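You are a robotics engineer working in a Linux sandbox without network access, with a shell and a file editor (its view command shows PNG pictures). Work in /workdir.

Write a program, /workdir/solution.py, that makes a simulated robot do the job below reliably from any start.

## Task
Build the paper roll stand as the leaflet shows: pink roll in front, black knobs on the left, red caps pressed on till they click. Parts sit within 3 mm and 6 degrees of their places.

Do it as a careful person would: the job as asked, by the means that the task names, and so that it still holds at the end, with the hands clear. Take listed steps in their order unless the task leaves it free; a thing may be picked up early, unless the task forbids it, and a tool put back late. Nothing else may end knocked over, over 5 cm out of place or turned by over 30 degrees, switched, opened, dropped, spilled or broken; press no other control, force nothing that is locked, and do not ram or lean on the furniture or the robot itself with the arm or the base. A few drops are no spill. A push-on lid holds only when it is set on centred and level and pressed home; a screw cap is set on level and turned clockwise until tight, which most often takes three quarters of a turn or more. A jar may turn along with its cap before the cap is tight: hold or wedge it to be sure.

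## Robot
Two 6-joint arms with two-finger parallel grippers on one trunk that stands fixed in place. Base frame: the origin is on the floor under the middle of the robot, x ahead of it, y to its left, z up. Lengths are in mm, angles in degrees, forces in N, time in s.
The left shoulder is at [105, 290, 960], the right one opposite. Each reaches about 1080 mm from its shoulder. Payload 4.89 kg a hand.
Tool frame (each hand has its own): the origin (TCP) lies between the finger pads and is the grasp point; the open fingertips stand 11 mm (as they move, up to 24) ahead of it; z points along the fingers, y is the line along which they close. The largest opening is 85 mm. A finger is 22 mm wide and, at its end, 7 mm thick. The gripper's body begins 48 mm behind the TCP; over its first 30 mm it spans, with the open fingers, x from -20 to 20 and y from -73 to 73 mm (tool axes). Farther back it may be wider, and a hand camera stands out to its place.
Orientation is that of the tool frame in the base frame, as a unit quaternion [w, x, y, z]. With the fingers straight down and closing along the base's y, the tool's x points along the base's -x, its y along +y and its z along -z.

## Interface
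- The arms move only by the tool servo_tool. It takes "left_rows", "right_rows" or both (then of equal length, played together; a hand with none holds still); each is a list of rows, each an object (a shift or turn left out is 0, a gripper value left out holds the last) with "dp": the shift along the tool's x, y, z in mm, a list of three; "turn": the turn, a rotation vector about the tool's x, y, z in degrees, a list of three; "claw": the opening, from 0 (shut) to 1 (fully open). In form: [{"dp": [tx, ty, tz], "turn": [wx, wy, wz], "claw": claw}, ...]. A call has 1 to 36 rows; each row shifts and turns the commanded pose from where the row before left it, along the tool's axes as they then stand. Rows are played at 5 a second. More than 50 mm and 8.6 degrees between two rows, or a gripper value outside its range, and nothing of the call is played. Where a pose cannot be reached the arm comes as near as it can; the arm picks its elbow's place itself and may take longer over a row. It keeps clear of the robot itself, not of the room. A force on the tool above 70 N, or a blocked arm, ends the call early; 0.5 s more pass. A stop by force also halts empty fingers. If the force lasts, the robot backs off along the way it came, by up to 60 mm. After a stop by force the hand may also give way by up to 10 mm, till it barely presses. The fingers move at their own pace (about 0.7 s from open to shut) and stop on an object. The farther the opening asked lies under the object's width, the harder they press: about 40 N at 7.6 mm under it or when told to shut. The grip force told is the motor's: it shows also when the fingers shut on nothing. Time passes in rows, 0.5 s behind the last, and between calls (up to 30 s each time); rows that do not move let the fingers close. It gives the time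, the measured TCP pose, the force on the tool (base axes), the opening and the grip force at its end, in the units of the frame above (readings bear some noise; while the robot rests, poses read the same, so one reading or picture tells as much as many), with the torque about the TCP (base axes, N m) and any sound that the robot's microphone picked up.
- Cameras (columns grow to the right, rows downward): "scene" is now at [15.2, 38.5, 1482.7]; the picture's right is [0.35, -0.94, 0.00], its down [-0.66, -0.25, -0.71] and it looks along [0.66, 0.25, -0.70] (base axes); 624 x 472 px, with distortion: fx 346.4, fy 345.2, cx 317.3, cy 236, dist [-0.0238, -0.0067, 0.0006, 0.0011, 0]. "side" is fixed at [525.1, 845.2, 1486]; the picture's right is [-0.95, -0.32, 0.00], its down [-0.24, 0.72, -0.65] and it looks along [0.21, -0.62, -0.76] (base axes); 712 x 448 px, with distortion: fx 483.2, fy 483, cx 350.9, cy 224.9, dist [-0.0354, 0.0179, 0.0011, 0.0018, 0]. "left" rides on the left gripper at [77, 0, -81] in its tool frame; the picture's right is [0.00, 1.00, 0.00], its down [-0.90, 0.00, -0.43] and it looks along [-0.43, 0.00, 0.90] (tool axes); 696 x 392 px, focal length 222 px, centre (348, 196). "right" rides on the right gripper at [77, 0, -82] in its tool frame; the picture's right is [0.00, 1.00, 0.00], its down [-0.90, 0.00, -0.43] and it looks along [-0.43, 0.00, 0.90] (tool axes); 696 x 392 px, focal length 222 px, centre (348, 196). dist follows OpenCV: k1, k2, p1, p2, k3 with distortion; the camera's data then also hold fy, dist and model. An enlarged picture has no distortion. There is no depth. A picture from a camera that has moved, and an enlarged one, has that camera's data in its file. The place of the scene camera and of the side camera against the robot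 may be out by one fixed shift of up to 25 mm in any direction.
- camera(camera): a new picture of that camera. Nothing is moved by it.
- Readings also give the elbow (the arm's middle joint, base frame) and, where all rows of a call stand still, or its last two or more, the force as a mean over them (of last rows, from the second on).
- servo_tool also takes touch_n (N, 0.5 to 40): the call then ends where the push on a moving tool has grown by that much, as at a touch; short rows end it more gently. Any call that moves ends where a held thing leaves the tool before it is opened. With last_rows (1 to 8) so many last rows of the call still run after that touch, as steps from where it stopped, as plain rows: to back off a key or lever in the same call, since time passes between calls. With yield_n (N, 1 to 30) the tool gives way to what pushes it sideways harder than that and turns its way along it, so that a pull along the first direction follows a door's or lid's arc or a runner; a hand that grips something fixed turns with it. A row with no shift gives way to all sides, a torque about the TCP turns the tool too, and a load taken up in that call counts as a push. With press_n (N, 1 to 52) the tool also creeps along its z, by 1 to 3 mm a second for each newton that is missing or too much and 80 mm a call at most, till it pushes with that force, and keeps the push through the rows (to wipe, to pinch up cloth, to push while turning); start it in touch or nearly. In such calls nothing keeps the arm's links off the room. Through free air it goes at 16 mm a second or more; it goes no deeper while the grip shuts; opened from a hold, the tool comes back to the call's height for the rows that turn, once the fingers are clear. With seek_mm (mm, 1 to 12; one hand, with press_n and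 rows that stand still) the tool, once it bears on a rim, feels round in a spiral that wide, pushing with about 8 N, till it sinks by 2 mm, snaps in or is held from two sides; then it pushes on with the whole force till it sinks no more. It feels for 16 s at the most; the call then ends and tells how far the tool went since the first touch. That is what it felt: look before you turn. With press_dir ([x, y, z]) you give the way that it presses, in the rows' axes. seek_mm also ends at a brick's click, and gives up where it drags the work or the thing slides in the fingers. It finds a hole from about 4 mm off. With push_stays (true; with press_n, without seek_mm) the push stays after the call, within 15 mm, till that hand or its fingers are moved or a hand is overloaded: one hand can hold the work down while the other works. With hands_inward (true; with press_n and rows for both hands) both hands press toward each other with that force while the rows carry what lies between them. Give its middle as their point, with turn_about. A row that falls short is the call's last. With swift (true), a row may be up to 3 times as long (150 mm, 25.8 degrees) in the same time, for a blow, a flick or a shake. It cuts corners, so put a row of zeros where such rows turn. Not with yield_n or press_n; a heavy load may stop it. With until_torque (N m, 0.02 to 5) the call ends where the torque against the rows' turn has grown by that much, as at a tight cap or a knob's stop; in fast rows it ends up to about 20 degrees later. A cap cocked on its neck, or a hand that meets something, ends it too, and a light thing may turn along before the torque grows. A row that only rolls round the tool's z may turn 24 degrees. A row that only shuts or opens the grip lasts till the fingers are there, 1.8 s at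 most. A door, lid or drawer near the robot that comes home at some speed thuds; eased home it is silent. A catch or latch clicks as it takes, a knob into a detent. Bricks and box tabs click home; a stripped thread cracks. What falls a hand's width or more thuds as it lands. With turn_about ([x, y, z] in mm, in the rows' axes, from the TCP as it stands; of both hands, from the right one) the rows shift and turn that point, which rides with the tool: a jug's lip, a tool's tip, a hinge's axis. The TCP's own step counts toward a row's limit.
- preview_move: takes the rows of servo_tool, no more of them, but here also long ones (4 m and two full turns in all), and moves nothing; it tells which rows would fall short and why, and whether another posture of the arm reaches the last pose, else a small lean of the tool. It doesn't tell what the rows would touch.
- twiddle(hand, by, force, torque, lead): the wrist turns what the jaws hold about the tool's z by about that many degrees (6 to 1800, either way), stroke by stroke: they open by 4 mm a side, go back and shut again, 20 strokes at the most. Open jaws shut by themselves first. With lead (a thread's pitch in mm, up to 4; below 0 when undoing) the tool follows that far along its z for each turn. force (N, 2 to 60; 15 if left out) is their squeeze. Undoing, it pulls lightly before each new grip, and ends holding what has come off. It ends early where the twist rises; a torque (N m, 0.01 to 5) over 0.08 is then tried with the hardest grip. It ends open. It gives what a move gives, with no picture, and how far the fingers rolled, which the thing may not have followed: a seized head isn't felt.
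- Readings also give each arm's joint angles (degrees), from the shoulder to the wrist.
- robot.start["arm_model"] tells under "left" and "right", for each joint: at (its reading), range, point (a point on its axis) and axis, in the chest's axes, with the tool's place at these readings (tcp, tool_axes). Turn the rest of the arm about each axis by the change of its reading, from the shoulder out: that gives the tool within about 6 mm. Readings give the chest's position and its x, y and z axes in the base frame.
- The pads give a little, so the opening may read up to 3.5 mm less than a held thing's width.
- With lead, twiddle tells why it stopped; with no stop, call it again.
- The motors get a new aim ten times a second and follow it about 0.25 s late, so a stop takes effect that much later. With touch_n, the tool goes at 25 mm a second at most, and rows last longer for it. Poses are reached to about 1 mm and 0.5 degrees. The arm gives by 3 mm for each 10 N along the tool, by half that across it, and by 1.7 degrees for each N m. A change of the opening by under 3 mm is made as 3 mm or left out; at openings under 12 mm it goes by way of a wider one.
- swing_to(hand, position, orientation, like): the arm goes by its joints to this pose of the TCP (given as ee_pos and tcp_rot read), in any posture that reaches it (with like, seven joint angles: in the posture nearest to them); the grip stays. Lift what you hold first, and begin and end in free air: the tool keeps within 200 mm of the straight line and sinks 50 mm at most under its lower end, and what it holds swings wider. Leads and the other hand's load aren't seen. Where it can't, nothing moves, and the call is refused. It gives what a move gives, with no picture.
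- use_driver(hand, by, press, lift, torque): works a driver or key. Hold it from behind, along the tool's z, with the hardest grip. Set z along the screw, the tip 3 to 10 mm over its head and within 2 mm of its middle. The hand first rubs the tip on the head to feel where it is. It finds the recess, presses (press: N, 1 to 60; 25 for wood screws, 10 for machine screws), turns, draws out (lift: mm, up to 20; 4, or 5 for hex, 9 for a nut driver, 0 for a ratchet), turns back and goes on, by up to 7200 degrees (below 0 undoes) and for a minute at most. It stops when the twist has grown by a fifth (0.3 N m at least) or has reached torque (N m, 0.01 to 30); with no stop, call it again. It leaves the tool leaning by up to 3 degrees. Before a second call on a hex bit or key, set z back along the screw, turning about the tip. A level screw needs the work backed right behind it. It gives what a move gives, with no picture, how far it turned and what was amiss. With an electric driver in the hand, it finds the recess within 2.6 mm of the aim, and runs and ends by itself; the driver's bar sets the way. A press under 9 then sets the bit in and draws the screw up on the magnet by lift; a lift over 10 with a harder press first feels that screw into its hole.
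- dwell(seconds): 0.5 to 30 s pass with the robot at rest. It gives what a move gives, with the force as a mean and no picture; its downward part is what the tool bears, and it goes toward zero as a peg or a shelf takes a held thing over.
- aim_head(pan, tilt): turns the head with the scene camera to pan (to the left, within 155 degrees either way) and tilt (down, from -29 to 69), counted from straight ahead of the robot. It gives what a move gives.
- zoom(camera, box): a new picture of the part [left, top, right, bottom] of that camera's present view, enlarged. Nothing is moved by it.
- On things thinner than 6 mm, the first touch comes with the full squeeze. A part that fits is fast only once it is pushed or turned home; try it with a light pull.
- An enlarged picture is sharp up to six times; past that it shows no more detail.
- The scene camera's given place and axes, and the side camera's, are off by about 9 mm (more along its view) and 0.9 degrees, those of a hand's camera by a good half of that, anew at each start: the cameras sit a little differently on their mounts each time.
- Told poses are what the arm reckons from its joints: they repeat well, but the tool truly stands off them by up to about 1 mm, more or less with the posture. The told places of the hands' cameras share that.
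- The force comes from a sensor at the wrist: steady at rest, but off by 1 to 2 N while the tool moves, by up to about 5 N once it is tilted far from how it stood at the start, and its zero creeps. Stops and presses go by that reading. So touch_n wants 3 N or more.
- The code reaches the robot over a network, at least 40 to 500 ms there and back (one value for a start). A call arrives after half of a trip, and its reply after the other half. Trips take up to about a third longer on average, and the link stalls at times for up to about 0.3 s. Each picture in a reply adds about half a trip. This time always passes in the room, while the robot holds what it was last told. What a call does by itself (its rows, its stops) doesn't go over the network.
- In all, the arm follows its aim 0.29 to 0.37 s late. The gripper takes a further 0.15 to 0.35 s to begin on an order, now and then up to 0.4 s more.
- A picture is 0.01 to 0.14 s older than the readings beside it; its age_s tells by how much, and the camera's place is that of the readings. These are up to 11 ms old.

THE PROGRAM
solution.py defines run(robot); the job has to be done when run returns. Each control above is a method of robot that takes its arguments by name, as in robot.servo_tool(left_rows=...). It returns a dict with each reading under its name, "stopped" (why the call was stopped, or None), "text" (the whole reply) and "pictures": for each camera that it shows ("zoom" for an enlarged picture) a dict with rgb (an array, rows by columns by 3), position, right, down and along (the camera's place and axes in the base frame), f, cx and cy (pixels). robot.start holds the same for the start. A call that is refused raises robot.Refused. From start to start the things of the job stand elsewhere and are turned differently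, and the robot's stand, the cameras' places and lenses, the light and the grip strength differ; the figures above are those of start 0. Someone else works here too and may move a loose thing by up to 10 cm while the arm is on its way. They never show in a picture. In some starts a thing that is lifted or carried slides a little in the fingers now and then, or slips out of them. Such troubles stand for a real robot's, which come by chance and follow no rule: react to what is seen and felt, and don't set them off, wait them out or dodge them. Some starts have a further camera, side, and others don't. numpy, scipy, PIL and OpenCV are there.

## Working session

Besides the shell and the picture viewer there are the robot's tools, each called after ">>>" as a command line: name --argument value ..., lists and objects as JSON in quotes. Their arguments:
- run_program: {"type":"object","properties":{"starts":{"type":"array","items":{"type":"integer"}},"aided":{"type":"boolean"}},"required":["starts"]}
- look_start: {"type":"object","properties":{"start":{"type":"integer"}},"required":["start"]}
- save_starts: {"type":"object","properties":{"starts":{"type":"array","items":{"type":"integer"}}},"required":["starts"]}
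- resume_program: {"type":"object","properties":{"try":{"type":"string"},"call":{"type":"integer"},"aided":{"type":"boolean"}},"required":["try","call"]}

Start 0 reads:
t: 0.0
left_ee_pos: [511.4, 435.2, 1072.8]
left_tcp_rot: [0.0, 0.001, 1.0, 0.0]
left_force: [0.0, 0.0, 0.0]
left_wrist_torque: [0.0, 0.0, 0.0]
left_gripper_width: 85.2
left_grip_force: 0.0
left_joint angles: [-19.2, -7.4, 0.0, 107.2, 99.8, 90.0, -19.3]
left_elbow: [11.0, 395.0, 1381.1]
right_ee_pos: [555.3, -74.8, 1055.9]
right_tcp_rot: [0.0, 0.0, 1.0, 0.0]
right_force: [0.0, 0.0, 0.0]
right_wrist_torque: [0.0, 0.0, 0.0]
right_gripper_width: 85.2
right_grip_force: 0.1
right_joint angles: [22.1, 14.1, 0.0, 86.7, 100.9, 89.9, 22.1]
right_elbow: [153.1, -374.8, 1371.9]
chest position: [0.0, 0.1, 960.0]
chest axes: [[1.0, -0.0004, 0.0], [0.0004, 1.0, 0.0], [0.0, 0.0, 1.0]]
head pan, tilt: [20.8, 44.8]
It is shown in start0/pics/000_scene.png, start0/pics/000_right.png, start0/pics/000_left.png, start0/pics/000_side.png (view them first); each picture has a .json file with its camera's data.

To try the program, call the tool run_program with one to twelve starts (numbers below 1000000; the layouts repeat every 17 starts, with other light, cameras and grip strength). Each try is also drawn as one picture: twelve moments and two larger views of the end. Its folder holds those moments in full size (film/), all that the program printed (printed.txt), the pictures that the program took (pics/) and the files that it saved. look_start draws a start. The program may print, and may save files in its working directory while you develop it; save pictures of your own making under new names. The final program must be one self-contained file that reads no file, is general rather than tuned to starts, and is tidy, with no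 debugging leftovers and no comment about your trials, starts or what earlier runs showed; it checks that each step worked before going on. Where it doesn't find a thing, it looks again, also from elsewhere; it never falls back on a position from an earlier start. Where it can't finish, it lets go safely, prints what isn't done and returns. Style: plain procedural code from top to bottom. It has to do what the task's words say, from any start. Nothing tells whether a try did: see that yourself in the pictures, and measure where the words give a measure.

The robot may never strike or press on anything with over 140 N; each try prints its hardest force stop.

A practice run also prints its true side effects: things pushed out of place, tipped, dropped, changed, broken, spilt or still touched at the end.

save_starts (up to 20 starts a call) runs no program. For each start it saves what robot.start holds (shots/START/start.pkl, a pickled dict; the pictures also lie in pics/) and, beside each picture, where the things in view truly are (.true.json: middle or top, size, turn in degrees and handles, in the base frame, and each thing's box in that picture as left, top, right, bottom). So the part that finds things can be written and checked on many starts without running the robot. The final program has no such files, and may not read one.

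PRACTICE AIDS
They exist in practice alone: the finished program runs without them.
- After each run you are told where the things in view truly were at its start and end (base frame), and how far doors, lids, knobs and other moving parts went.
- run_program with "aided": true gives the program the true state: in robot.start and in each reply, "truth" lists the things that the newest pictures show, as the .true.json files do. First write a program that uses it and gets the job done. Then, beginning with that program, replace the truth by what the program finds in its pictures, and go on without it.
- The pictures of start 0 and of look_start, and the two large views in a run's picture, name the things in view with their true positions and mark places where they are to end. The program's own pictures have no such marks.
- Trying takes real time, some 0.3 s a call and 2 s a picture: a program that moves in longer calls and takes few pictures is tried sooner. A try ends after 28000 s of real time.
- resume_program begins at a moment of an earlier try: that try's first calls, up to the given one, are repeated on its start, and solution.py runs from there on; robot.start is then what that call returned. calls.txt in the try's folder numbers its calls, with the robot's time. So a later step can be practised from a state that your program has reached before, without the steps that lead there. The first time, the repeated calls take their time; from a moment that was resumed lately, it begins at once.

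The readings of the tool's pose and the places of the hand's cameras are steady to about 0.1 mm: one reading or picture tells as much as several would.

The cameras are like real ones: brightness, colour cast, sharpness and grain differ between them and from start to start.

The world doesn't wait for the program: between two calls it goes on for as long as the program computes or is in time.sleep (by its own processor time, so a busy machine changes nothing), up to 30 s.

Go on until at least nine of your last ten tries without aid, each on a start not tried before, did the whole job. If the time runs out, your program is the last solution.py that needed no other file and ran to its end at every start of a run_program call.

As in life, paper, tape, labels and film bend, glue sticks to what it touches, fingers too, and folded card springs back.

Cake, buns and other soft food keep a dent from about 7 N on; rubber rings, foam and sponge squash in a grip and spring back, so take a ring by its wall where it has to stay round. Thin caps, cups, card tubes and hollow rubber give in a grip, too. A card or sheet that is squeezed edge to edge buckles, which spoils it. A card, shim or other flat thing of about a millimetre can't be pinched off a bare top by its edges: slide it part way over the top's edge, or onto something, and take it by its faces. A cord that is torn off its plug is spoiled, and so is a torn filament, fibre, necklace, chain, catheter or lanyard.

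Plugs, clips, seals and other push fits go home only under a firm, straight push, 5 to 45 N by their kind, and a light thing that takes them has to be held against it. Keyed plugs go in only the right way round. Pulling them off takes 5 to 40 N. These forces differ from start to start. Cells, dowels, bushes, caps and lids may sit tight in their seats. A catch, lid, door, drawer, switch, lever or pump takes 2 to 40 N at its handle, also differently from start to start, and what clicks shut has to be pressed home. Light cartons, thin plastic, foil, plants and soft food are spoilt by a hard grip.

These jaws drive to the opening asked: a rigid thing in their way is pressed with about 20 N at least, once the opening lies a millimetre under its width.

```bash
cd /workdir; ls -laR . | head -60; for f in start0/pics/*.json; do echo $f; cat $f; echo; done; nproc; free -g; python -V
```

```text
.:
total 16
drwxr-xr-x  4 agent agent 4096 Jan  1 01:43 .
drwxr-xr-x 22 root  root  4096 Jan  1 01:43 ..
drwxr-xr-x  2 agent agent 4096 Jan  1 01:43 pics
drwxr-xr-x  3 agent agent 4096 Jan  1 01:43 start0

./pics:
total 8
drwxr-xr-x 2 agent agent 4096 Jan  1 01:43 .
drwxr-xr-x 4 agent agent 4096 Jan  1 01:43 ..

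./start0:
total 12
drwxr-xr-x 3 agent agent 4096 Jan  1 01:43 .
drwxr-xr-x 4 agent agent 4096 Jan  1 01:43 ..
drwxr-xr-x 2 agent agent 4096 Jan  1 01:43 pics

./start0/pics:
total 1736
drwxr-xr-x 2 agent agent   4096 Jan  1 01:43 .
drwxr-xr-x 3 agent agent   4096 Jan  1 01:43 ..
-rw-r--r-- 1 agent agent    195 Jan  1  1970 000_left.json
-rw-r--r-- 1 agent agent 367512 Jan  1  1970 000_left.png
-rw-r--r-- 1 agent agent    191 Jan  1  1970 000_right.json
-rw-r--r-- 1 agent agent 415426 Jan  1  1970 000_right.png
-rw-r--r-- 1 agent agent    272 Jan  1  1970 000_scene.json
-rw-r--r-- 1 agent agent 500785 Jan  1  1970 000_scene.png
-rw-r--r-- 1 agent agent    275 Jan  1  1970 000_side.json
-rw-r--r-- 1 agent agent 462135 Jan  1  1970 000_side.png
start0/pics/000_left.json
{"position": [433.2, 435.0, 1153.3], "right": [0.0031, 1.0, -0.0005], "down": [0.9027, -0.0026, 0.4303], "along": [0.4303, -0.0018, -0.9027], "f": 222.0, "cx": 348.0, "cy": 196.0, "age_s": 0.043}
start0/pics/000_right.json
{"position": [478.1, -75.4, 1137.3], "right": [0.002, 1.0, -0.0], "down": [0.9029, -0.0018, 0.4298], "along": [0.4298, -0.0008, -0.9029], "f": 222.0, "cx": 348.0, "cy": 196.0, "age_s": 0.052}
start0/pics/000_scene.json
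{"position": [15.2, 38.5, 1482.7], "right": [0.3548, -0.935, 0.0], "down": [-0.6591, -0.2501, -0.7093], "along": [0.6632, 0.2516, -0.7049], "f": 346.4, "cx": 317.3, "cy": 236.0, "fy": 345.2, "dist": [-0.0238, -0.0067, 0.0006, 0.0011, 0], "model": "radial", "age_s": 0.031}
start0/pics/000_side.json
{"position": [525.1, 845.2, 1486.0], "right": [-0.9466, -0.3224, 0.0], "down": [-0.2438, 0.7158, -0.6544], "along": [0.2109, -0.6195, -0.7562], "f": 483.2, "cx": 350.9, "cy": 224.9, "fy": 483.0, "dist": [-0.0354, 0.0179, 0.0011, 0.0018, 0], "model": "radial", "age_s": 0.066}
2
               total        used        free      shared  buff/cache   available
Mem:               3           0           3           0           0           3
Swap:              0           0           0
Python 3.13.15
```

View /workdir/start0/pics/000_scene.png

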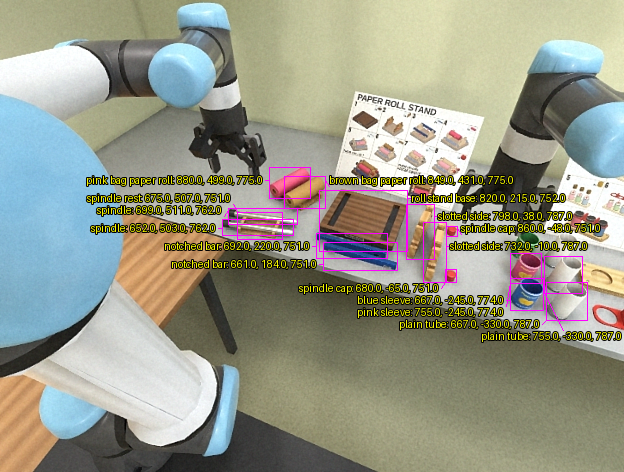

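View /workdir/start0/pics/000_right.png

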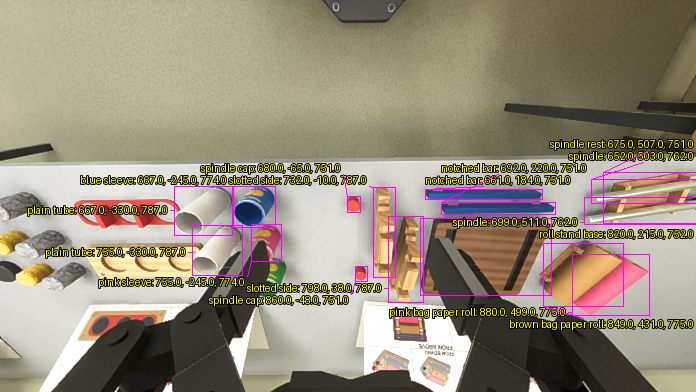

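View /workdir/start0/pics/000_left.png

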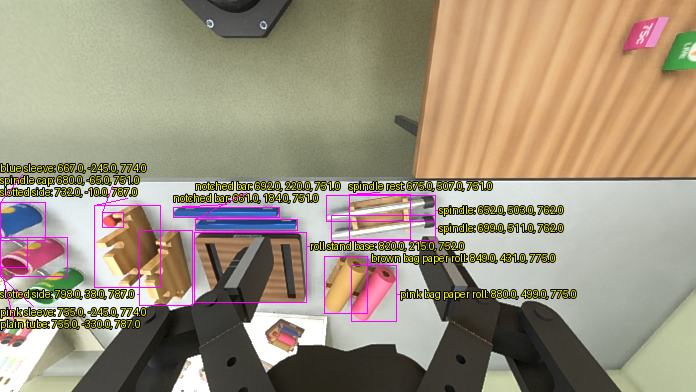

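View /workdir/start0/pics/000_side.png

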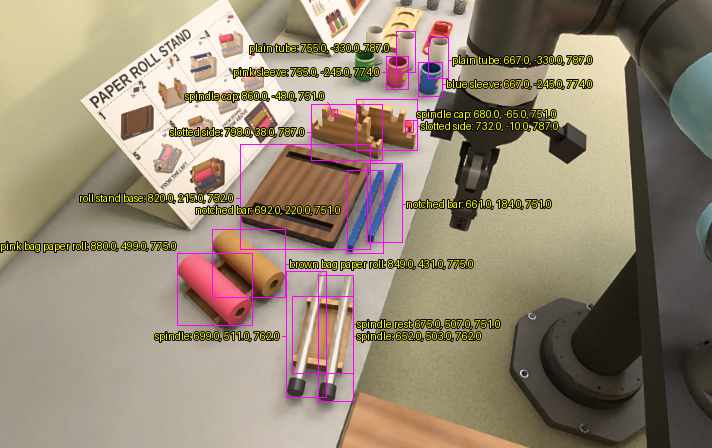

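>>> save_starts --starts '[0,1,2,3,4,5,6,7,8,9,10,11,12,13,14,15,16]'

```text
shots/0: start.pkl, pics/000_scene.true.json, pics/000_right.true.json, pics/000_left.true.json, pics/000_side.true.json
shots/1: start.pkl, pics/000_scene.true.json, pics/000_right.true.json, pics/000_left.true.json, pics/000_side.true.json
shots/2: start.pkl, pics/000_scene.true.json, pics/000_right.true.json, pics/000_left.true.json, pics/000_side.true.json
shots/3: start.pkl, pics/000_scene.true.json, pics/000_right.true.json, pics/000_left.true.json, pics/000_side.true.json
shots/4: start.pkl, pics/000_scene.true.json, pics/000_right.true.json, pics/000_left.true.json, pics/000_side.true.json
shots/5: start.pkl, pics/000_scene.true.json, pics/000_right.true.json, pics/000_left.true.json, pics/000_side.true.json
shots/6: start.pkl, pics/000_scene.true.json, pics/000_right.true.json, pics/000_left.true.json, pics/000_side.true.json
shots/7: start.pkl, pics/000_scene.true.json, pics/000_right.true.json, pics/000_left.true.json, pics/000_side.true.json
shots/8: start.pkl, pics/000_scene.true.json, pics/000_right.true.json, pics/000_left.true.json, pics/000_side.true.json
shots/9: start.pkl, pics/000_scene.true.json, pics/000_right.true.json, pics/000_left.true.json, pics/000_side.true.json
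shots/10: start.pkl, pics/000_scene.true.json, pics/000_right.true.json, pics/000_left.true.json, pics/000_side.true.json
shots/11: start.pkl, pics/000_scene.true.json, pics/000_right.true.json, pics/000_left.true.json, pics/000_side.true.json
shots/12: start.pkl, pics/000_scene.true.json, pics/000_right.true.json, pics/000_left.true.json, pics/000_side.true.json
shots/13: start.pkl, pics/000_scene.true.json, pics/000_right.true.json, pics/000_left.true.json, pics/000_side.true.json
shots/14: start.pkl, pics/000_scene.true.json, pics/000_right.true.json, pics/000_left.true.json, pics/000_side.true.json
shots/15: start.pkl, pics/000_scene.true.json, pics/000_right.true.json, pics/000_left.true.json, pics/000_side.true.json
shots/16: start.pkl, pics/000_scene.true.json, pics/000_right.true.json, pics/000_left.true.json, pics/000_side.true.json
```

```bash
cd /workdir; cat > solution.py <<'E'
import numpy as np
from PIL import Image
def run(robot):
    print({k:v for k,v in robot.start.items() if k not in('pictures',)})
    r=robot.zoom(camera='scene',box=[335,85,495,205])
    r=robot.zoom(camera='scene',box=[340,100,420,160])
    r=robot.zoom(camera='scene',box=[405,100,485,160])
    r=robot.zoom(camera='scene',box=[335,140,415,200])
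    r=robot.zoom(camera='scene',box=[400,140,480,200])
    r=robot.zoom(camera='scene',box=[310,185,470,305])
    r=robot.zoom(camera='scene',box=[210,160,330,250])
    r=robot.zoom(camera='side',box=[70,0,330,240])
    r=robot.zoom(camera='side',box=[300,80,430,170])
    r=robot.zoom(camera='side',box=[230,140,420,260])
    r=robot.zoom(camera='side',box=[170,220,380,410])
    print(r['text'])
    print(r.keys(), {k:v for k,v in r['pictures']['zoom'].items() if k!='rgb'})
E
```

```text
(no output)
```

>>> run_program --starts '[0]' --aided true

```text
start 0: the program ran to its end; ended at 1 s after 11 calls; force stops 0; side effects: none; picture: runs/002_start0/film.png
truly, at the start (base frame, mm): roll stand base middle [820.0, 215.0, 752.0], turned -91.0 degrees; slotted side middle [798.0, 38.0, 787.0], turned -98.0 degrees; notched bar middle [661.0, 184.0, 751.0], turned -91.0 degrees; slotted side middle [732.0, -10.0, 787.0], turned -90.0 degrees; notched bar middle [692.0, 220.0, 751.0], turned -90.0 degrees; pink bag paper roll middle [880.0, 499.0, 775.0], turned -114.0 degrees; spindle middle [652.0, 503.0, 762.0], turned 9.0 degrees; brown bag paper roll middle [849.0, 431.0, 775.0], turned -114.0 degrees; spindle middle [699.0, 511.0, 762.0], turned -170.0 degrees; spindle cap middle [680.0, -65.0, 751.0], turned -75.0 degrees; spindle cap middle [860.0, -48.0, 751.0], turned 64.0 degrees; blue sleeve middle [667.0, -245.0, 774.0], turned -90.0 degrees; spindle rest middle [675.0, 507.0, 751.0], turned 10.0 degrees; pink sleeve middle [755.0, -245.0, 774.0], turned -90.0 degrees; plain tube middle [667.0, -330.0, 787.0], turned -90.0 degrees; plain tube middle [755.0, -330.0, 787.0], turned -90.0 degrees
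truly, at the end (base frame, mm): roll stand base middle [820.0, 215.0, 752.0], turned -91.0 degrees; slotted side middle [798.0, 38.0, 787.0], turned -98.0 degrees; notched bar middle [661.0, 184.0, 751.0], turned -91.0 degrees; slotted side middle [732.0, -10.0, 787.0], turned -90.0 degrees; notched bar middle [692.0, 220.0, 751.0], turned -90.0 degrees; pink bag paper roll middle [880.0, 499.0, 775.0], turned -114.0 degrees; spindle middle [652.0, 503.0, 762.0], turned 9.0 degrees; brown bag paper roll middle [849.0, 431.0, 775.0], turned -114.0 degrees; spindle middle [699.0, 511.0, 762.0], turned -170.0 degrees; spindle cap middle [680.0, -65.0, 751.0], turned -75.0 degrees; spindle cap middle [860.0, -48.0, 751.0], turned 64.0 degrees; blue sleeve middle [667.0, -245.0, 774.0], turned -90.0 degrees; spindle rest middle [675.0, 507.0, 751.0], turned 10.0 degrees; pink sleeve middle [755.0, -245.0, 774.0], turned -90.0 degrees; plain tube middle [667.0, -330.0, 787.0], turned -90.0 degrees; plain tube middle [755.0, -330.0, 787.0], turned -90.0 degrees
{'name': 'blue sleeve', 'centre': [667.0, -245.0, 774.0], 'size': [51.0, 51.0, 68.0], 'yaw': -90.0, 'tilt': 0, 'foot_top_z': [740.0, 808.0]}, {'name': 'spindle rest', 'centre': [675.0, 507.0, 751.0], 'size': [80.0, 120.0, 22.0], 'yaw': 10.0, 'tilt': 0, 'foot_top_z': [740.0, 762.0]}, {'name': 'pink sleeve', 'centre': [755.0, -245.0, 774.0], 'size': [51.0, 51.0, 68.0], 'yaw': -90.0, 'tilt': 0, 'foot_top_z': [740.0, 808.0]}, {'name': 'plain tube', 'centre': [667.0, -330.0, 787.0], 'size': [51.0, 51.0, 95.0], 'yaw': -90.0, 'tilt': 0, 'foot_top_z': [740.0, 835.0]}, {'name': 'plain tube', 'centre': [755.0, -330.0, 787.0], 'size': [51.0, 51.0, 95.0], 'yaw': -90.0, 'tilt': 0, 'foot_top_z': [740.0, 835.0]}], 'arm_model': {'left':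 {'at': [-19.19, -7.43, 0.0, 107.24, 99.83, 90.01, -19.26], 'range': [[-170.0, 170.0], [-95.0, 112.0], [0.0, 0.0], [2.0, 164.0], [-66.0, 273.0], [-170.0, 170.0], [-175.0, 175.0]], 'point': [[60.0, 420.0, 0.0], [105.4, 289.7, 0.0], [105.4, 289.7, 0.0], [10.4, 395.3, 421.4], [375.2, 522.3, 354.7], [416.9, 402.4, 354.7], [511.4, 435.3, 254.7]], 'axis': [[0.0, 0.0, -1.0], [-0.3288, 0.9444, 0.0], [0.0, 0.0, 0.0], [-0.3288, 0.9444, 0.0], [0.3288, -0.9444, 0.0], [0.9444, 0.3288, 0.0004], [-0.0003, -0.0004, 1.0]], 'slides': [False, False, False, False, False, False, False], 'tcp': [511.4, 435.3, 112.7], 'tool_axes': [[-1.0, 0.0012, -0.0003], [0.0012, 1.0, 0.0004], [0.0003, 0.0004, -1.0]]}, 'right': {'at': [22.05, 14.14, 0.0, 86.74, 100.88, 89.95, 22.06], 'range': [[-170.0, 170.0], [-95.0, 112.0], [0.0, 0.0], [2.0, 164.0], [-66.0, 273.0], [-170.0, 170.0], [-175.0, 175.0]], 'point': [[60.0, -420.0, 0.0], [8.2, -292.1, 0.0], [8.2, -292.1, 0.0], [153.6, -374.5, 412.1], [510.4, -230.0, 338.1], [462.7, -112.3, 338.1], [555.4, -74.7, 238.1]], 'axis': [[0.0, 0.0, 1.0], [-0.3755, 0.9268, 0.0], [0.0, 0.0, 0.0], [-0.3755, 0.9268, 0.0], [0.3755, -0.9268, 0.0], [-0.9268, -0.3755, 0.0], [-0.0004, 0.0008, -1.0]], 'slides': [False, False, False, False, False, False, False], 'tcp': [555.3, -74.5, 96.1], 'tool_axes': [[-1.0, 0.0002, 0.0004], [0.0002, 1.0, 0.0008], [-0.0004, 0.0008, -1.0]]}}}
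2.34 times; it has an f, cx and cy of its own
dict_keys(['stopped', 'text', '2.34 times; it has an f, cx and cy of its own', 'truth', 'pictures']) {'position': array([ 525.1,  845.2, 1486. ]), 'right': array([-0.9466, -0.3224,  0.    ]), 'down': array([-0.2438,  0.7158, -0.6544]), 'along': array([ 0.2109, -0.6195, -0.7562]), 'f': 1131.2, 'cx': 535.8, 'cy': 11.7, 'age_s': 0.071}
```

```bash
cd /workdir; ls runs/002_start0 runs/002_start0/*; cat runs/002_start0/printed.txt | head -c 6000; echo; cat shots/0/pics/000_scene.true.json
```

```text
runs/002_start0/calls.txt
runs/002_start0/film.png
runs/002_start0/printed.txt
runs/002_start0/solution.py

runs/002_start0:
calls.txt
film
film.png
pics
printed.txt
solution.py

runs/002_start0/film:
00_0s.png
01_0s.png
02_0s.png
03_0s.png
04_0s.png
05_0s.png
06_1s.png
07_1s.png
08_1s.png
09_1s.png
10_1s.png
11_1s.png

runs/002_start0/pics:
000_left.json
000_left.png
000_right.json
000_right.png
000_scene.json
000_scene.png
000_side.json
000_side.png
001_zoom.json
001_zoom.png
002_zoom.json
002_zoom.png
003_zoom.json
003_zoom.png
004_zoom.json
004_zoom.png
005_zoom.json
005_zoom.png
006_zoom.json
006_zoom.png
007_zoom.json
007_zoom.png
008_zoom.json
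008_zoom.png
009_zoom.json
009_zoom.png
010_zoom.json
010_zoom.png
011_zoom.json
011_zoom.png
{'stopped': None, 'text': 't: 0.0\nleft_ee_pos: [511.4, 435.2, 1072.8]\nleft_tcp_rot: [0.0, 0.001, 1.0, 0.0]\nleft_force: [0.0, 0.0, 0.0]\nleft_wrist_torque: [0.0, 0.0, 0.0]\nleft_gripper_width: 85.2\nleft_grip_force: 0.0\nleft_joint angles: [-19.2, -7.4, 0.0, 107.2, 99.8, 90.0, -19.3]\nleft_elbow: [11.0, 395.0, 1381.1]\nright_ee_pos: [555.3, -74.8, 1055.9]\nright_tcp_rot: [0.0, 0.0, 1.0, 0.0]\nright_force: [0.0, 0.0, 0.0]\nright_wrist_torque: [0.0, 0.0, 0.0]\nright_gripper_width: 85.2\nright_grip_force: 0.1\nright_joint angles: [22.1, 14.1, 0.0, 86.7, 100.9, 89.9, 22.1]\nright_elbow: [153.1, -374.8, 1371.9]\nchest position: [0.0, 0.1, 960.0]\nchest axes: [[1.0, -0.0004, 0.0], [0.0004, 1.0, 0.0], [0.0, 0.0, 1.0]]\nhead pan, tilt: [20.8, 44.8]', 't': 0.0, 'left_ee_pos': [511.4, 435.2, 1072.8], 'left_tcp_rot': [0.0, 0.001, 1.0, 0.0], 'left_force': [0.0, 0.0, 0.0], 'left_wrist_torque': [0.0, 0.0, 0.0], 'left_gripper_width': 85.2, 'left_grip_force': 0.0, 'left_joint angles': [-19.2, -7.4, 0.0, 107.2, 99.8, 90.0, -19.3], 'left_elbow': [11.0, 395.0, 1381.1], 'right_ee_pos': [555.3, -74.8, 1055.9], 'right_tcp_rot': [0.0, 0.0, 1.0, 0.0], 'right_force': [0.0, 0.0, 0.0], 'right_wrist_torque': [0.0, 0.0, 0.0], 'right_gripper_width': 85.2, 'right_grip_force': 0.1, 'right_joint angles': [22.1, 14.1, 0.0, 86.7, 100.9, 89.9, 22.1], 'right_elbow': [153.1, -374.8, 1371.9], 'chest position': [0.0, 0.1, 960.0], 'chest axes': [[1.0, -0.0004, 0.0], [0.0004, 1.0, 0.0], [0.0, 0.0, 1.0]], 'head pan, tilt': [20.8, 44.8], 'truth': [{'name': 'roll stand base', 'centre': [820.0, 215.0, 752.0], 'size': [230.0, 200.0, 24.0], 'yaw': -91.0, 'tilt': 0, 'foot_top_z': [740.0, 764.0]}, {'name': 'slotted side', 'centre':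 [798.0, 38.0, 787.0], 'size': [20.0, 170.0, 95.0], 'yaw': -98.0, 'tilt': 0, 'foot_top_z': [740.0, 835.0]}, {'name': 'notched bar', 'centre': [661.0, 184.0, 751.0], 'size': [212.0, 12.0, 22.0], 'yaw': -91.0, 'tilt': 0, 'foot_top_z': [740.0, 762.0]}, {'name': 'slotted side', 'centre': [732.0, -10.0, 787.0], 'size': [20.0, 170.0, 95.0], 'yaw': -90.0, 'tilt': 0, 'foot_top_z': [740.0, 835.0]}, {'name': 'notched bar', 'centre': [692.0, 220.0, 751.0], 'size': [212.0, 12.0, 22.0], 'yaw': -90.0, 'tilt': 0, 'foot_top_z': [740.0, 762.0]}, {'name': 'pink bag paper roll', 'centre': [880.0, 499.0, 775.0], 'size': [52.0, 52.0, 140.0], 'yaw': -114.0, 'tilt': 90, 'foot_top_z': [749.0, 801.0]}, {'name': 'spindle', 'centre': [652.0, 503.0, 762.0], 'size': [26.0, 26.0, 222.0], 'yaw': 9.0, 'tilt': 90, 'foot_top_z': [749.0, 775.0]}, {'name': 'brown bag paper roll', 'centre': [849.0, 431.0, 775.0], 'size': [52.0, 52.0, 140.0], 'yaw': -114.0, 'tilt': 90, 'foot_top_z': [749.0, 801.0]}, {'name': 'spindle', 'centre': [699.0, 511.0, 762.0], 'size': [26.0, 26.0, 222.0], 'yaw': -170.0, 'tilt': 90, 'foot_top_z': [749.0, 775.0]}, {'name': 'spindle cap', 'centre': [680.0, -65.0, 751.0], 'size': [26.0, 26.0, 22.0], 'yaw': -75.0, 'tilt': 0, 'foot_top_z': [740.0, 762.0]}, {'name': 'spindle cap', 'centre': [860.0, -48.0, 751.0], 'size': [26.0, 26.0, 22.0], 'yaw': 64.0, 'tilt': 0, 'foot_top_z': [740.0, 762.0]}, {'name': 'blue sleeve', 'centre': [667.0, -245.0, 774.0], 'size': [51.0, 51.0, 68.0], 'yaw': -90.0, 'tilt': 0, 'foot_top_z': [740.0, 808.0]}, {'name': 'spindle rest', 'centre': [675.0, 507.0, 751.0], 'size': [80.0, 120.0, 22.0], 'yaw': 10.0, 'tilt': 0, 'foot_top_z': [740.0, 762.0]}, {'name': 'pink sleeve', 'centre': [755.0, -245.0, 774.0], 'size': [51.0, 51.0, 68.0], 'yaw': -90.0, 'tilt': 0, 'foot_top_z':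 [740.0, 808.0]}, {'name': 'plain tube', 'centre': [667.0, -330.0, 787.0], 'size': [51.0, 51.0, 95.0], 'yaw': -90.0, 'tilt': 0, 'foot_top_z': [740.0, 835.0]}, {'name': 'plain tube', 'centre': [755.0, -330.0, 787.0], 'size': [51.0, 51.0, 95.0], 'yaw': -90.0, 'tilt': 0, 'foot_top_z': [740.0, 835.0]}], 'arm_model': {'left': {'at': [-19.19, -7.43, 0.0, 107.24, 99.83, 90.01, -19.26], 'range': [[-170.0, 170.0], [-95.0, 112.0], [0.0, 0.0], [2.0, 164.0], [-66.0, 273.0], [-170.0, 170.0], [-175.0, 175.0]], 'point': [[60.0, 420.0, 0.0], [105.4, 289.7, 0.0], [105.4, 289.7, 0.0], [10.4, 395.3, 421.4], [375.2, 522.3, 354.7], [416.9, 402.4, 354.7], [511.4, 435.3, 254.7]], 'axis': [[0.0, 0.0, -1.0], [-0.3288, 0.9444, 0.0], [0.0, 0.0, 0.0], [-0.3288, 0.9444, 0.0], [0.3288, -0.9444, 0.0], [0.9444, 0.3288, 0.0004], [-0.0003, -0.0004, 1.0]], 'slides': [False, False, False, False, False, False, False], 'tcp': [511.4, 435.3, 112.7], 'tool_axes': [[-1.0, 0.0012, -0.0003], [0.0012, 1.0, 0.0004], [0.0003, 0.0004, -1.0]]}, 'right': {'at': [22.05, 14.14, 0.0, 86.74, 100.88, 89.95, 22.06], 'range': [[-170.0, 170.0], [-95.0, 112.0], [0.0, 0.0], [2.0, 164.0], [-66.0, 273.0], [-170.0, 170.0], [-175.0, 175.0]], 'point': [[60.0, -420.0, 0.0], [8.2, -292.1, 0.0], [8.2, -292.1, 0.0], [153.6, -374.5, 412.1], [510.4, -230.0, 338.1], [462.7, -112.3, 338.1], [555.4, -74.7, 238.1]], 'axis': [[0.0, 0.0, 1.0], [-0.3755, 0.9268, 0.0], [0.0, 0.0, 0.0], [-0.3755, 0.9268, 0.0], [0.3755, -0.9268, 0.0], [-0.9268, -0.3755, 0.0], [-0.0004, 0.0008, -1.0]], 'slides': [False, False, False, False, False, False, False], 'tcp': [555.3, -74.5, 96.1], 'tool_axes': [[-1.0, 0.0002, 0.0004], [0.0002, 1.0, 0.0008], [-0.0004, 0.0008, -1.0]]}}}
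2.34 times; it has an f, cx and cy of its own
dict_keys(['stopped', 'text', '2.34 times; it has an f, cx and cy of its own', 'truth', 'pictures']) {'position': array([ 525.1,  845.2, 1486. ]), 'right': array([-0.9466, -0.3224,  0.    ]), 'down': array([-0.2438,  0.7158, -0.6544]), 'along': array([ 0.2109, -0.6195, -0.7562]), 'f': 1131.2, 'cx': 535.8, 'cy': 11.7, 'age_s': 0.071}

{"time_s": 0.0, "things": [{"name": "roll stand base", "centre": [820.0, 215.0, 752.0], "size": [230.0, 200.0, 24.0], "yaw": -91.0, "tilt": 0, "foot_top_z": [740.0, 764.0], "box": [319, 190, 407, 251]}, {"name": "slotted side", "centre": [798.0, 38.0, 787.0], "size": [20.0, 170.0, 95.0], "yaw": -98.0, "tilt": 0, "foot_top_z": [740.0, 835.0], "box": [406, 204, 434, 259]}, {"name": "notched bar", "centre": [661.0, 184.0, 751.0], "size": [212.0, 12.0, 22.0], "yaw": -91.0, "tilt": 0, "foot_top_z": [740.0, 762.0], "box": [323, 242, 397, 270]}, {"name": "slotted side", "centre": [732.0, -10.0, 787.0], "size": [20.0, 170.0, 95.0], "yaw": -90.0, "tilt": 0, "foot_top_z": [740.0, 835.0], "box": [423, 222, 446, 282]}, {"name": "notched bar", "centre": [692.0, 220.0, 751.0], "size": [212.0, 12.0, 22.0], "yaw": -90.0, "tilt": 0, "foot_top_z": [740.0, 762.0], "box": [316, 233, 387, 258]}, {"name": "pink bag paper roll", "centre": [880.0, 499.0, 775.0], "size": [52.0, 52.0, 140.0], "yaw": -114.0, "tilt": 90, "foot_top_z": [749.0, 801.0], "box": [269, 167, 310, 198]}, {"name": "spindle", "centre": [652.0, 503.0, 762.0], "size": [26.0, 26.0, 222.0], "yaw": 9.0, "tilt": 90, "foot_top_z": [749.0, 775.0], "box": [222, 219, 293, 235]}, {"name": "brown bag paper roll", "centre": [849.0, 431.0, 775.0], "size": [52.0, 52.0, 140.0], "yaw": -114.0, "tilt": 90, "foot_top_z": [749.0, 801.0], "box": [284, 176, 325, 208]}, {"name":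 "spindle", "centre": [699.0, 511.0, 762.0], "size": [26.0, 26.0, 222.0], "yaw": -170.0, "tilt": 90, "foot_top_z": [749.0, 775.0], "box": [228, 208, 297, 224]}, {"name": "spindle cap", "centre": [680.0, -65.0, 751.0], "size": [26.0, 26.0, 22.0], "yaw": -75.0, "tilt": 0, "foot_top_z": [740.0, 762.0], "box": [445, 269, 456, 282]}, {"name": "spindle cap", "centre": [860.0, -48.0, 751.0], "size": [26.0, 26.0, 22.0], "yaw": 64.0, "tilt": 0, "foot_top_z": [740.0, 762.0], "box": [446, 226, 457, 236]}, {"name": "blue sleeve", "centre": [667.0, -245.0, 774.0], "size": [51.0, 51.0, 68.0], "yaw": -90.0, "tilt": 0, "foot_top_z": [740.0, 808.0], "box": [510, 278, 543, 310]}, {"name": "spindle rest", "centre": [675.0, 507.0, 751.0], "size": [80.0, 120.0, 22.0], "yaw": 10.0, "tilt": 0, "foot_top_z": [740.0, 762.0], "box": [237, 212, 282, 239]}, {"name": "pink sleeve", "centre": [755.0, -245.0, 774.0], "size": [51.0, 51.0, 68.0], "yaw": -90.0, "tilt": 0, "foot_top_z": [740.0, 808.0], "box": [510, 253, 541, 283]}, {"name": "plain tube", "centre": [667.0, -330.0, 787.0], "size": [51.0, 51.0, 95.0], "yaw": -90.0, "tilt": 0, "foot_top_z": [740.0, 835.0], "box": [546, 282, 587, 320]}, {"name": "plain tube", "centre": [755.0, -330.0, 787.0], "size": [51.0, 51.0, 95.0], "yaw": -90.0, "tilt": 0, "foot_top_z": [740.0, 835.0], "box": [544, 256, 582, 293]}]}
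```

View /workdir/runs/002_start0/film.png

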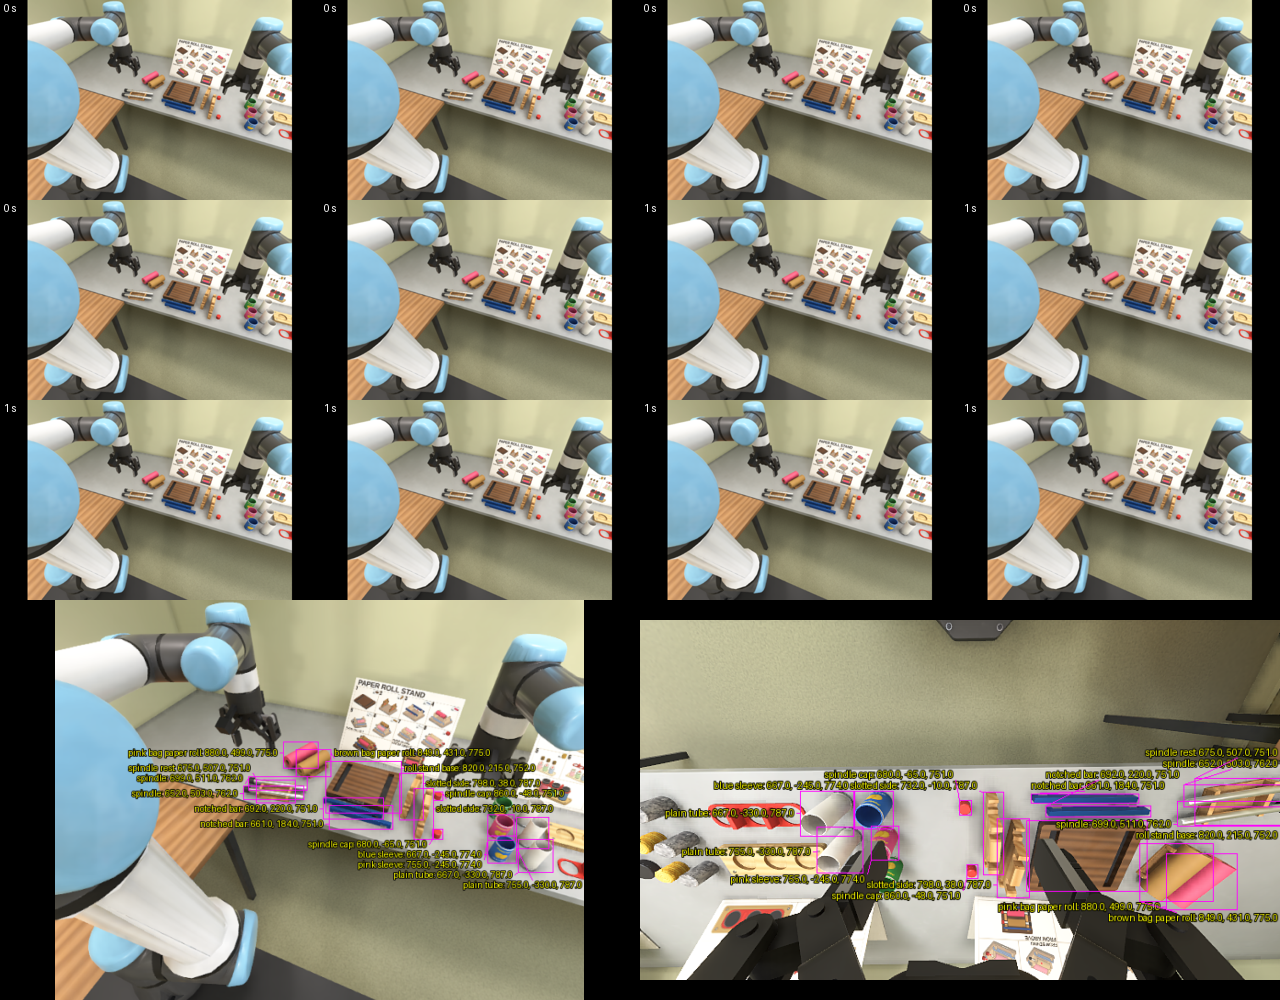

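View /workdir/runs/002_start0/pics/001_zoom.png

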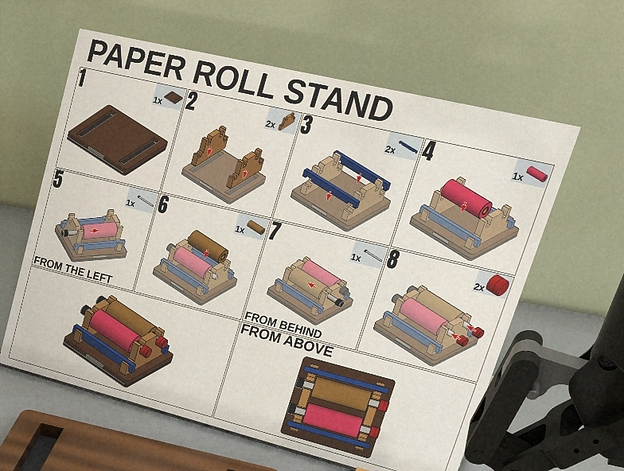

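View /workdir/runs/002_start0/pics/008_zoom.png

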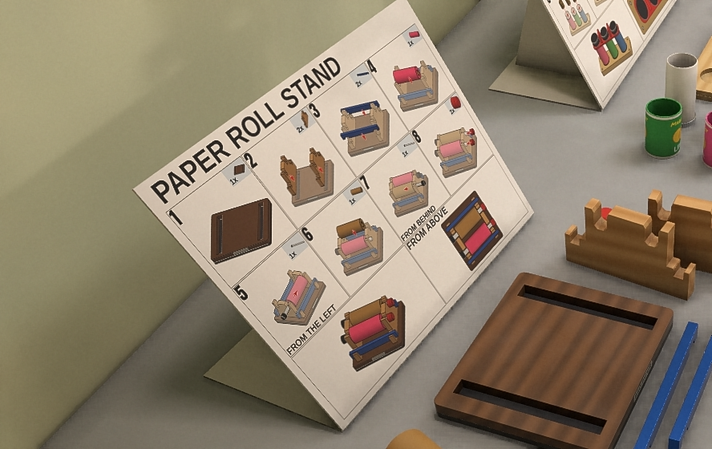

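View /workdir/runs/002_start0/pics/009_zoom.png

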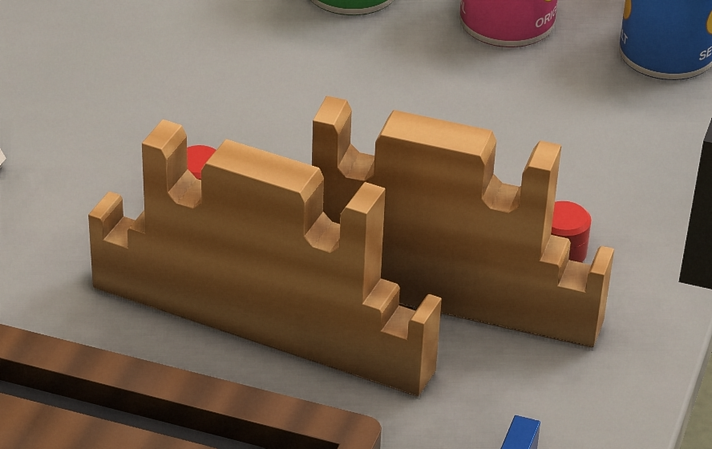

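View /workdir/runs/002_start0/pics/010_zoom.png

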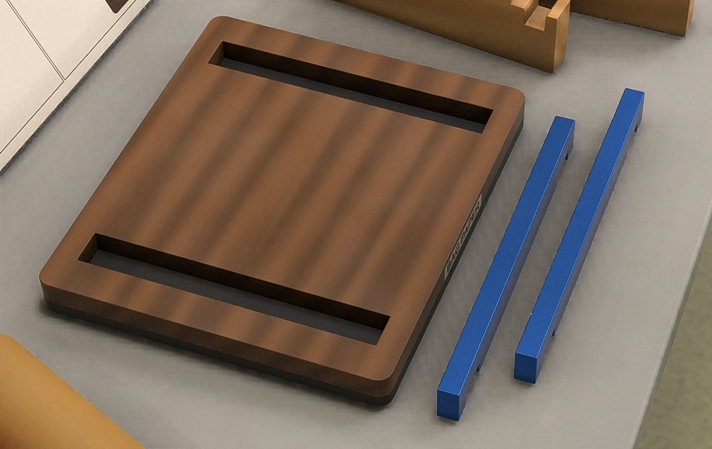

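View /workdir/runs/002_start0/pics/011_zoom.png

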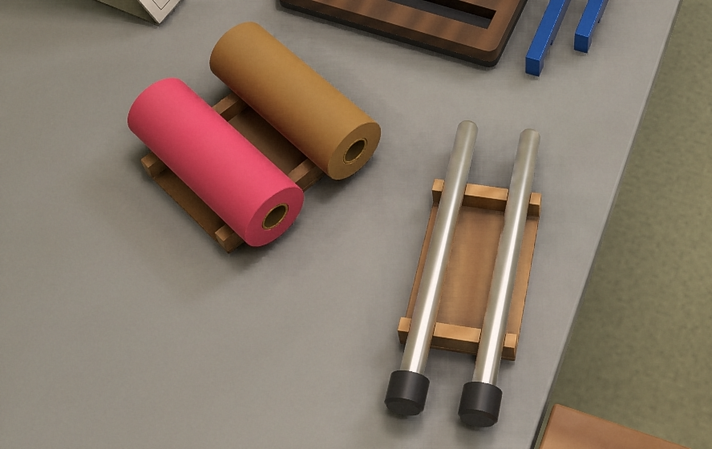

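```bash
cd /workdir; python -c "
from PIL import Image
ims=[Image.open(f'runs/002_start0/pics/00{i}_zoom.png') for i in (2,3,4,5)]
w,h=ims[0].size
m=Image.new('RGB',(2*w,2*h))
for i,im in enumerate(ims): m.paste(im,((i%2)*w,(i//2)*h))
m.save('pics/leaf.png')
ims=[Image.open(f'shots/{i}/pics/000_scene.png') for i in range(17)]
print([i.size for i in ims])
import pickle
for i in range(17):
    s=pickle.load(open(f'shots/{i}/start.pkl','rb'))
    print(i,list(s['pictures']),s['left_ee_pos'],s['right_ee_pos'],s['chest position'],s['head pan, tilt'],s['pictures']['scene']['position'], s['pictures']['left']['rgb'].shape, s['pictures']['left']['f'])
"
```

```text
[(624, 472), (624, 472), (624, 472), (624, 472), (624, 472), (624, 472), (624, 472), (624, 472), (624, 472), (624, 472), (624, 472), (624, 472), (624, 472), (624, 472), (624, 472), (624, 472), (624, 472)]
0 ['scene', 'right', 'left', 'side'] [511.4, 435.2, 1072.8] [555.3, -74.8, 1055.9] [0.0, 0.1, 960.0] [20.8, 44.8] [  15.2   38.5 1482.7] (392, 696, 3) 222.0
1 ['scene', 'right', 'left', 'side'] [557.8, 437.4, 1041.4] [474.0, 23.7, 1083.3] [-0.1, 0.2, 959.9] [19.4, 45.5] [  15.3   35.6 1481.3] (392, 696, 3) 222.0
2 ['scene', 'right', 'left', 'side'] [557.5, 363.5, 1091.7] [560.2, -26.3, 1004.6] [-0.0, 0.2, 960.0] [15.7, 42.2] [  21.2   30.2 1487.6] (392, 696, 3) 222.0
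3 ['scene', 'right', 'left', 'side'] [482.6, 401.1, 1044.7] [559.4, -32.3, 1083.0] [-0.1, 0.1, 960.0] [12.4, 43.8] [  21.1   23.5 1484.6] (392, 696, 3) 222.0
4 ['scene', 'right', 'left', 'side'] [480.0, 369.9, 1029.8] [557.1, -64.1, 1050.9] [0.1, 0.1, 960.1] [17.0, 43.7] [  18.9   32.1 1484.7] (392, 696, 3) 222.0
5 ['scene', 'right', 'left', 'side'] [509.6, 470.0, 1040.7] [560.6, -13.0, 1058.5] [0.0, -0.0, 959.9] [13.7, 43.9] [  20.3   26.  1484.4] (392, 696, 3) 222.0
6 ['scene', 'right', 'left', 'side'] [483.4, 479.6, 1048.1] [553.8, -85.5, 1088.9] [-0.0, 0.1, 959.9] [16.1, 43.6] [  19.5   30.4 1485. ] (392, 696, 3) 222.0
7 ['scene', 'right', 'left', 'side'] [454.9, 421.9, 1052.6] [560.5, -10.7, 1026.4] [-0.1, 0.0, 960.0] [19.1, 45.0] [  16.    35.3 1482.2] (392, 696, 3) 222.0
8 ['scene', 'right', 'left', 'side'] [546.9, 581.8, 1012.1] [556.1, -70.8, 1033.7] [-0.1, 0.1, 960.0] [15.3, 38.9] [  25.1   30.3 1494.1] (392, 696, 3) 222.0
9 ['scene', 'right', 'left', 'side'] [560.1, -16.4, 1073.0] [427.4, -481.1, 1048.8] [0.0, 0.0, 960.1] [-27.9, 45.2] [   9.3  -50.4 1481.9] (392, 696, 3) 222.0
10 ['scene', 'right', 'left', 'side'] [492.2, 353.2, 1031.4] [560.2, -7.3, 1084.8] [-0.1, -0.1, 960.1] [14.0, 41.6] [  22.9   27.1 1488.9] (392, 696, 3) 222.0
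11 ['scene', 'right', 'left', 'side'] [558.9, -37.0, 1019.4] [365.6, -469.9, 1065.3] [0.2, -0.1, 960.0] [-28.9, 43.5] [  10.2  -53.1 1485.2] (392, 696, 3) 222.0
12 ['scene', 'right', 'left', 'side'] [562.9, 457.8, 999.9] [557.7, -55.8, 1046.9] [-0.0, 0.0, 959.9] [14.8, 43.7] [  20.    27.9 1484.8] (392, 696, 3) 222.0
13 ['scene', 'right', 'left', 'side'] [569.1, 565.5, 1079.5] [559.1, -37.2, 1037.8] [0.3, -0.1, 959.9] [16.1, 45.1] [  17.7   30.  1482.1] (392, 696, 3) 222.0
14 ['scene', 'right', 'left', 'side'] [578.6, 387.3, 1017.2] [552.3, -95.8, 1066.7] [-0.1, -0.1, 959.9] [15.9, 43.3] [  19.9   30.2 1485.5] (392, 696, 3) 222.0
15 ['scene', 'right', 'left', 'side'] [501.9, 473.7, 1056.6] [551.8, -96.8, 1037.6] [-0.1, 0.2, 960.0] [16.1, 44.2] [  18.8   30.3 1483.9] (392, 696, 3) 222.0
16 ['scene', 'right', 'left', 'side'] [557.6, -58.4, 1025.9] [444.0, -537.1, 1077.0] [-0.0, 0.1, 960.1] [-29.3, 42.6] [  10.9  -54.3 1487. ] (392, 696, 3) 222.0
```

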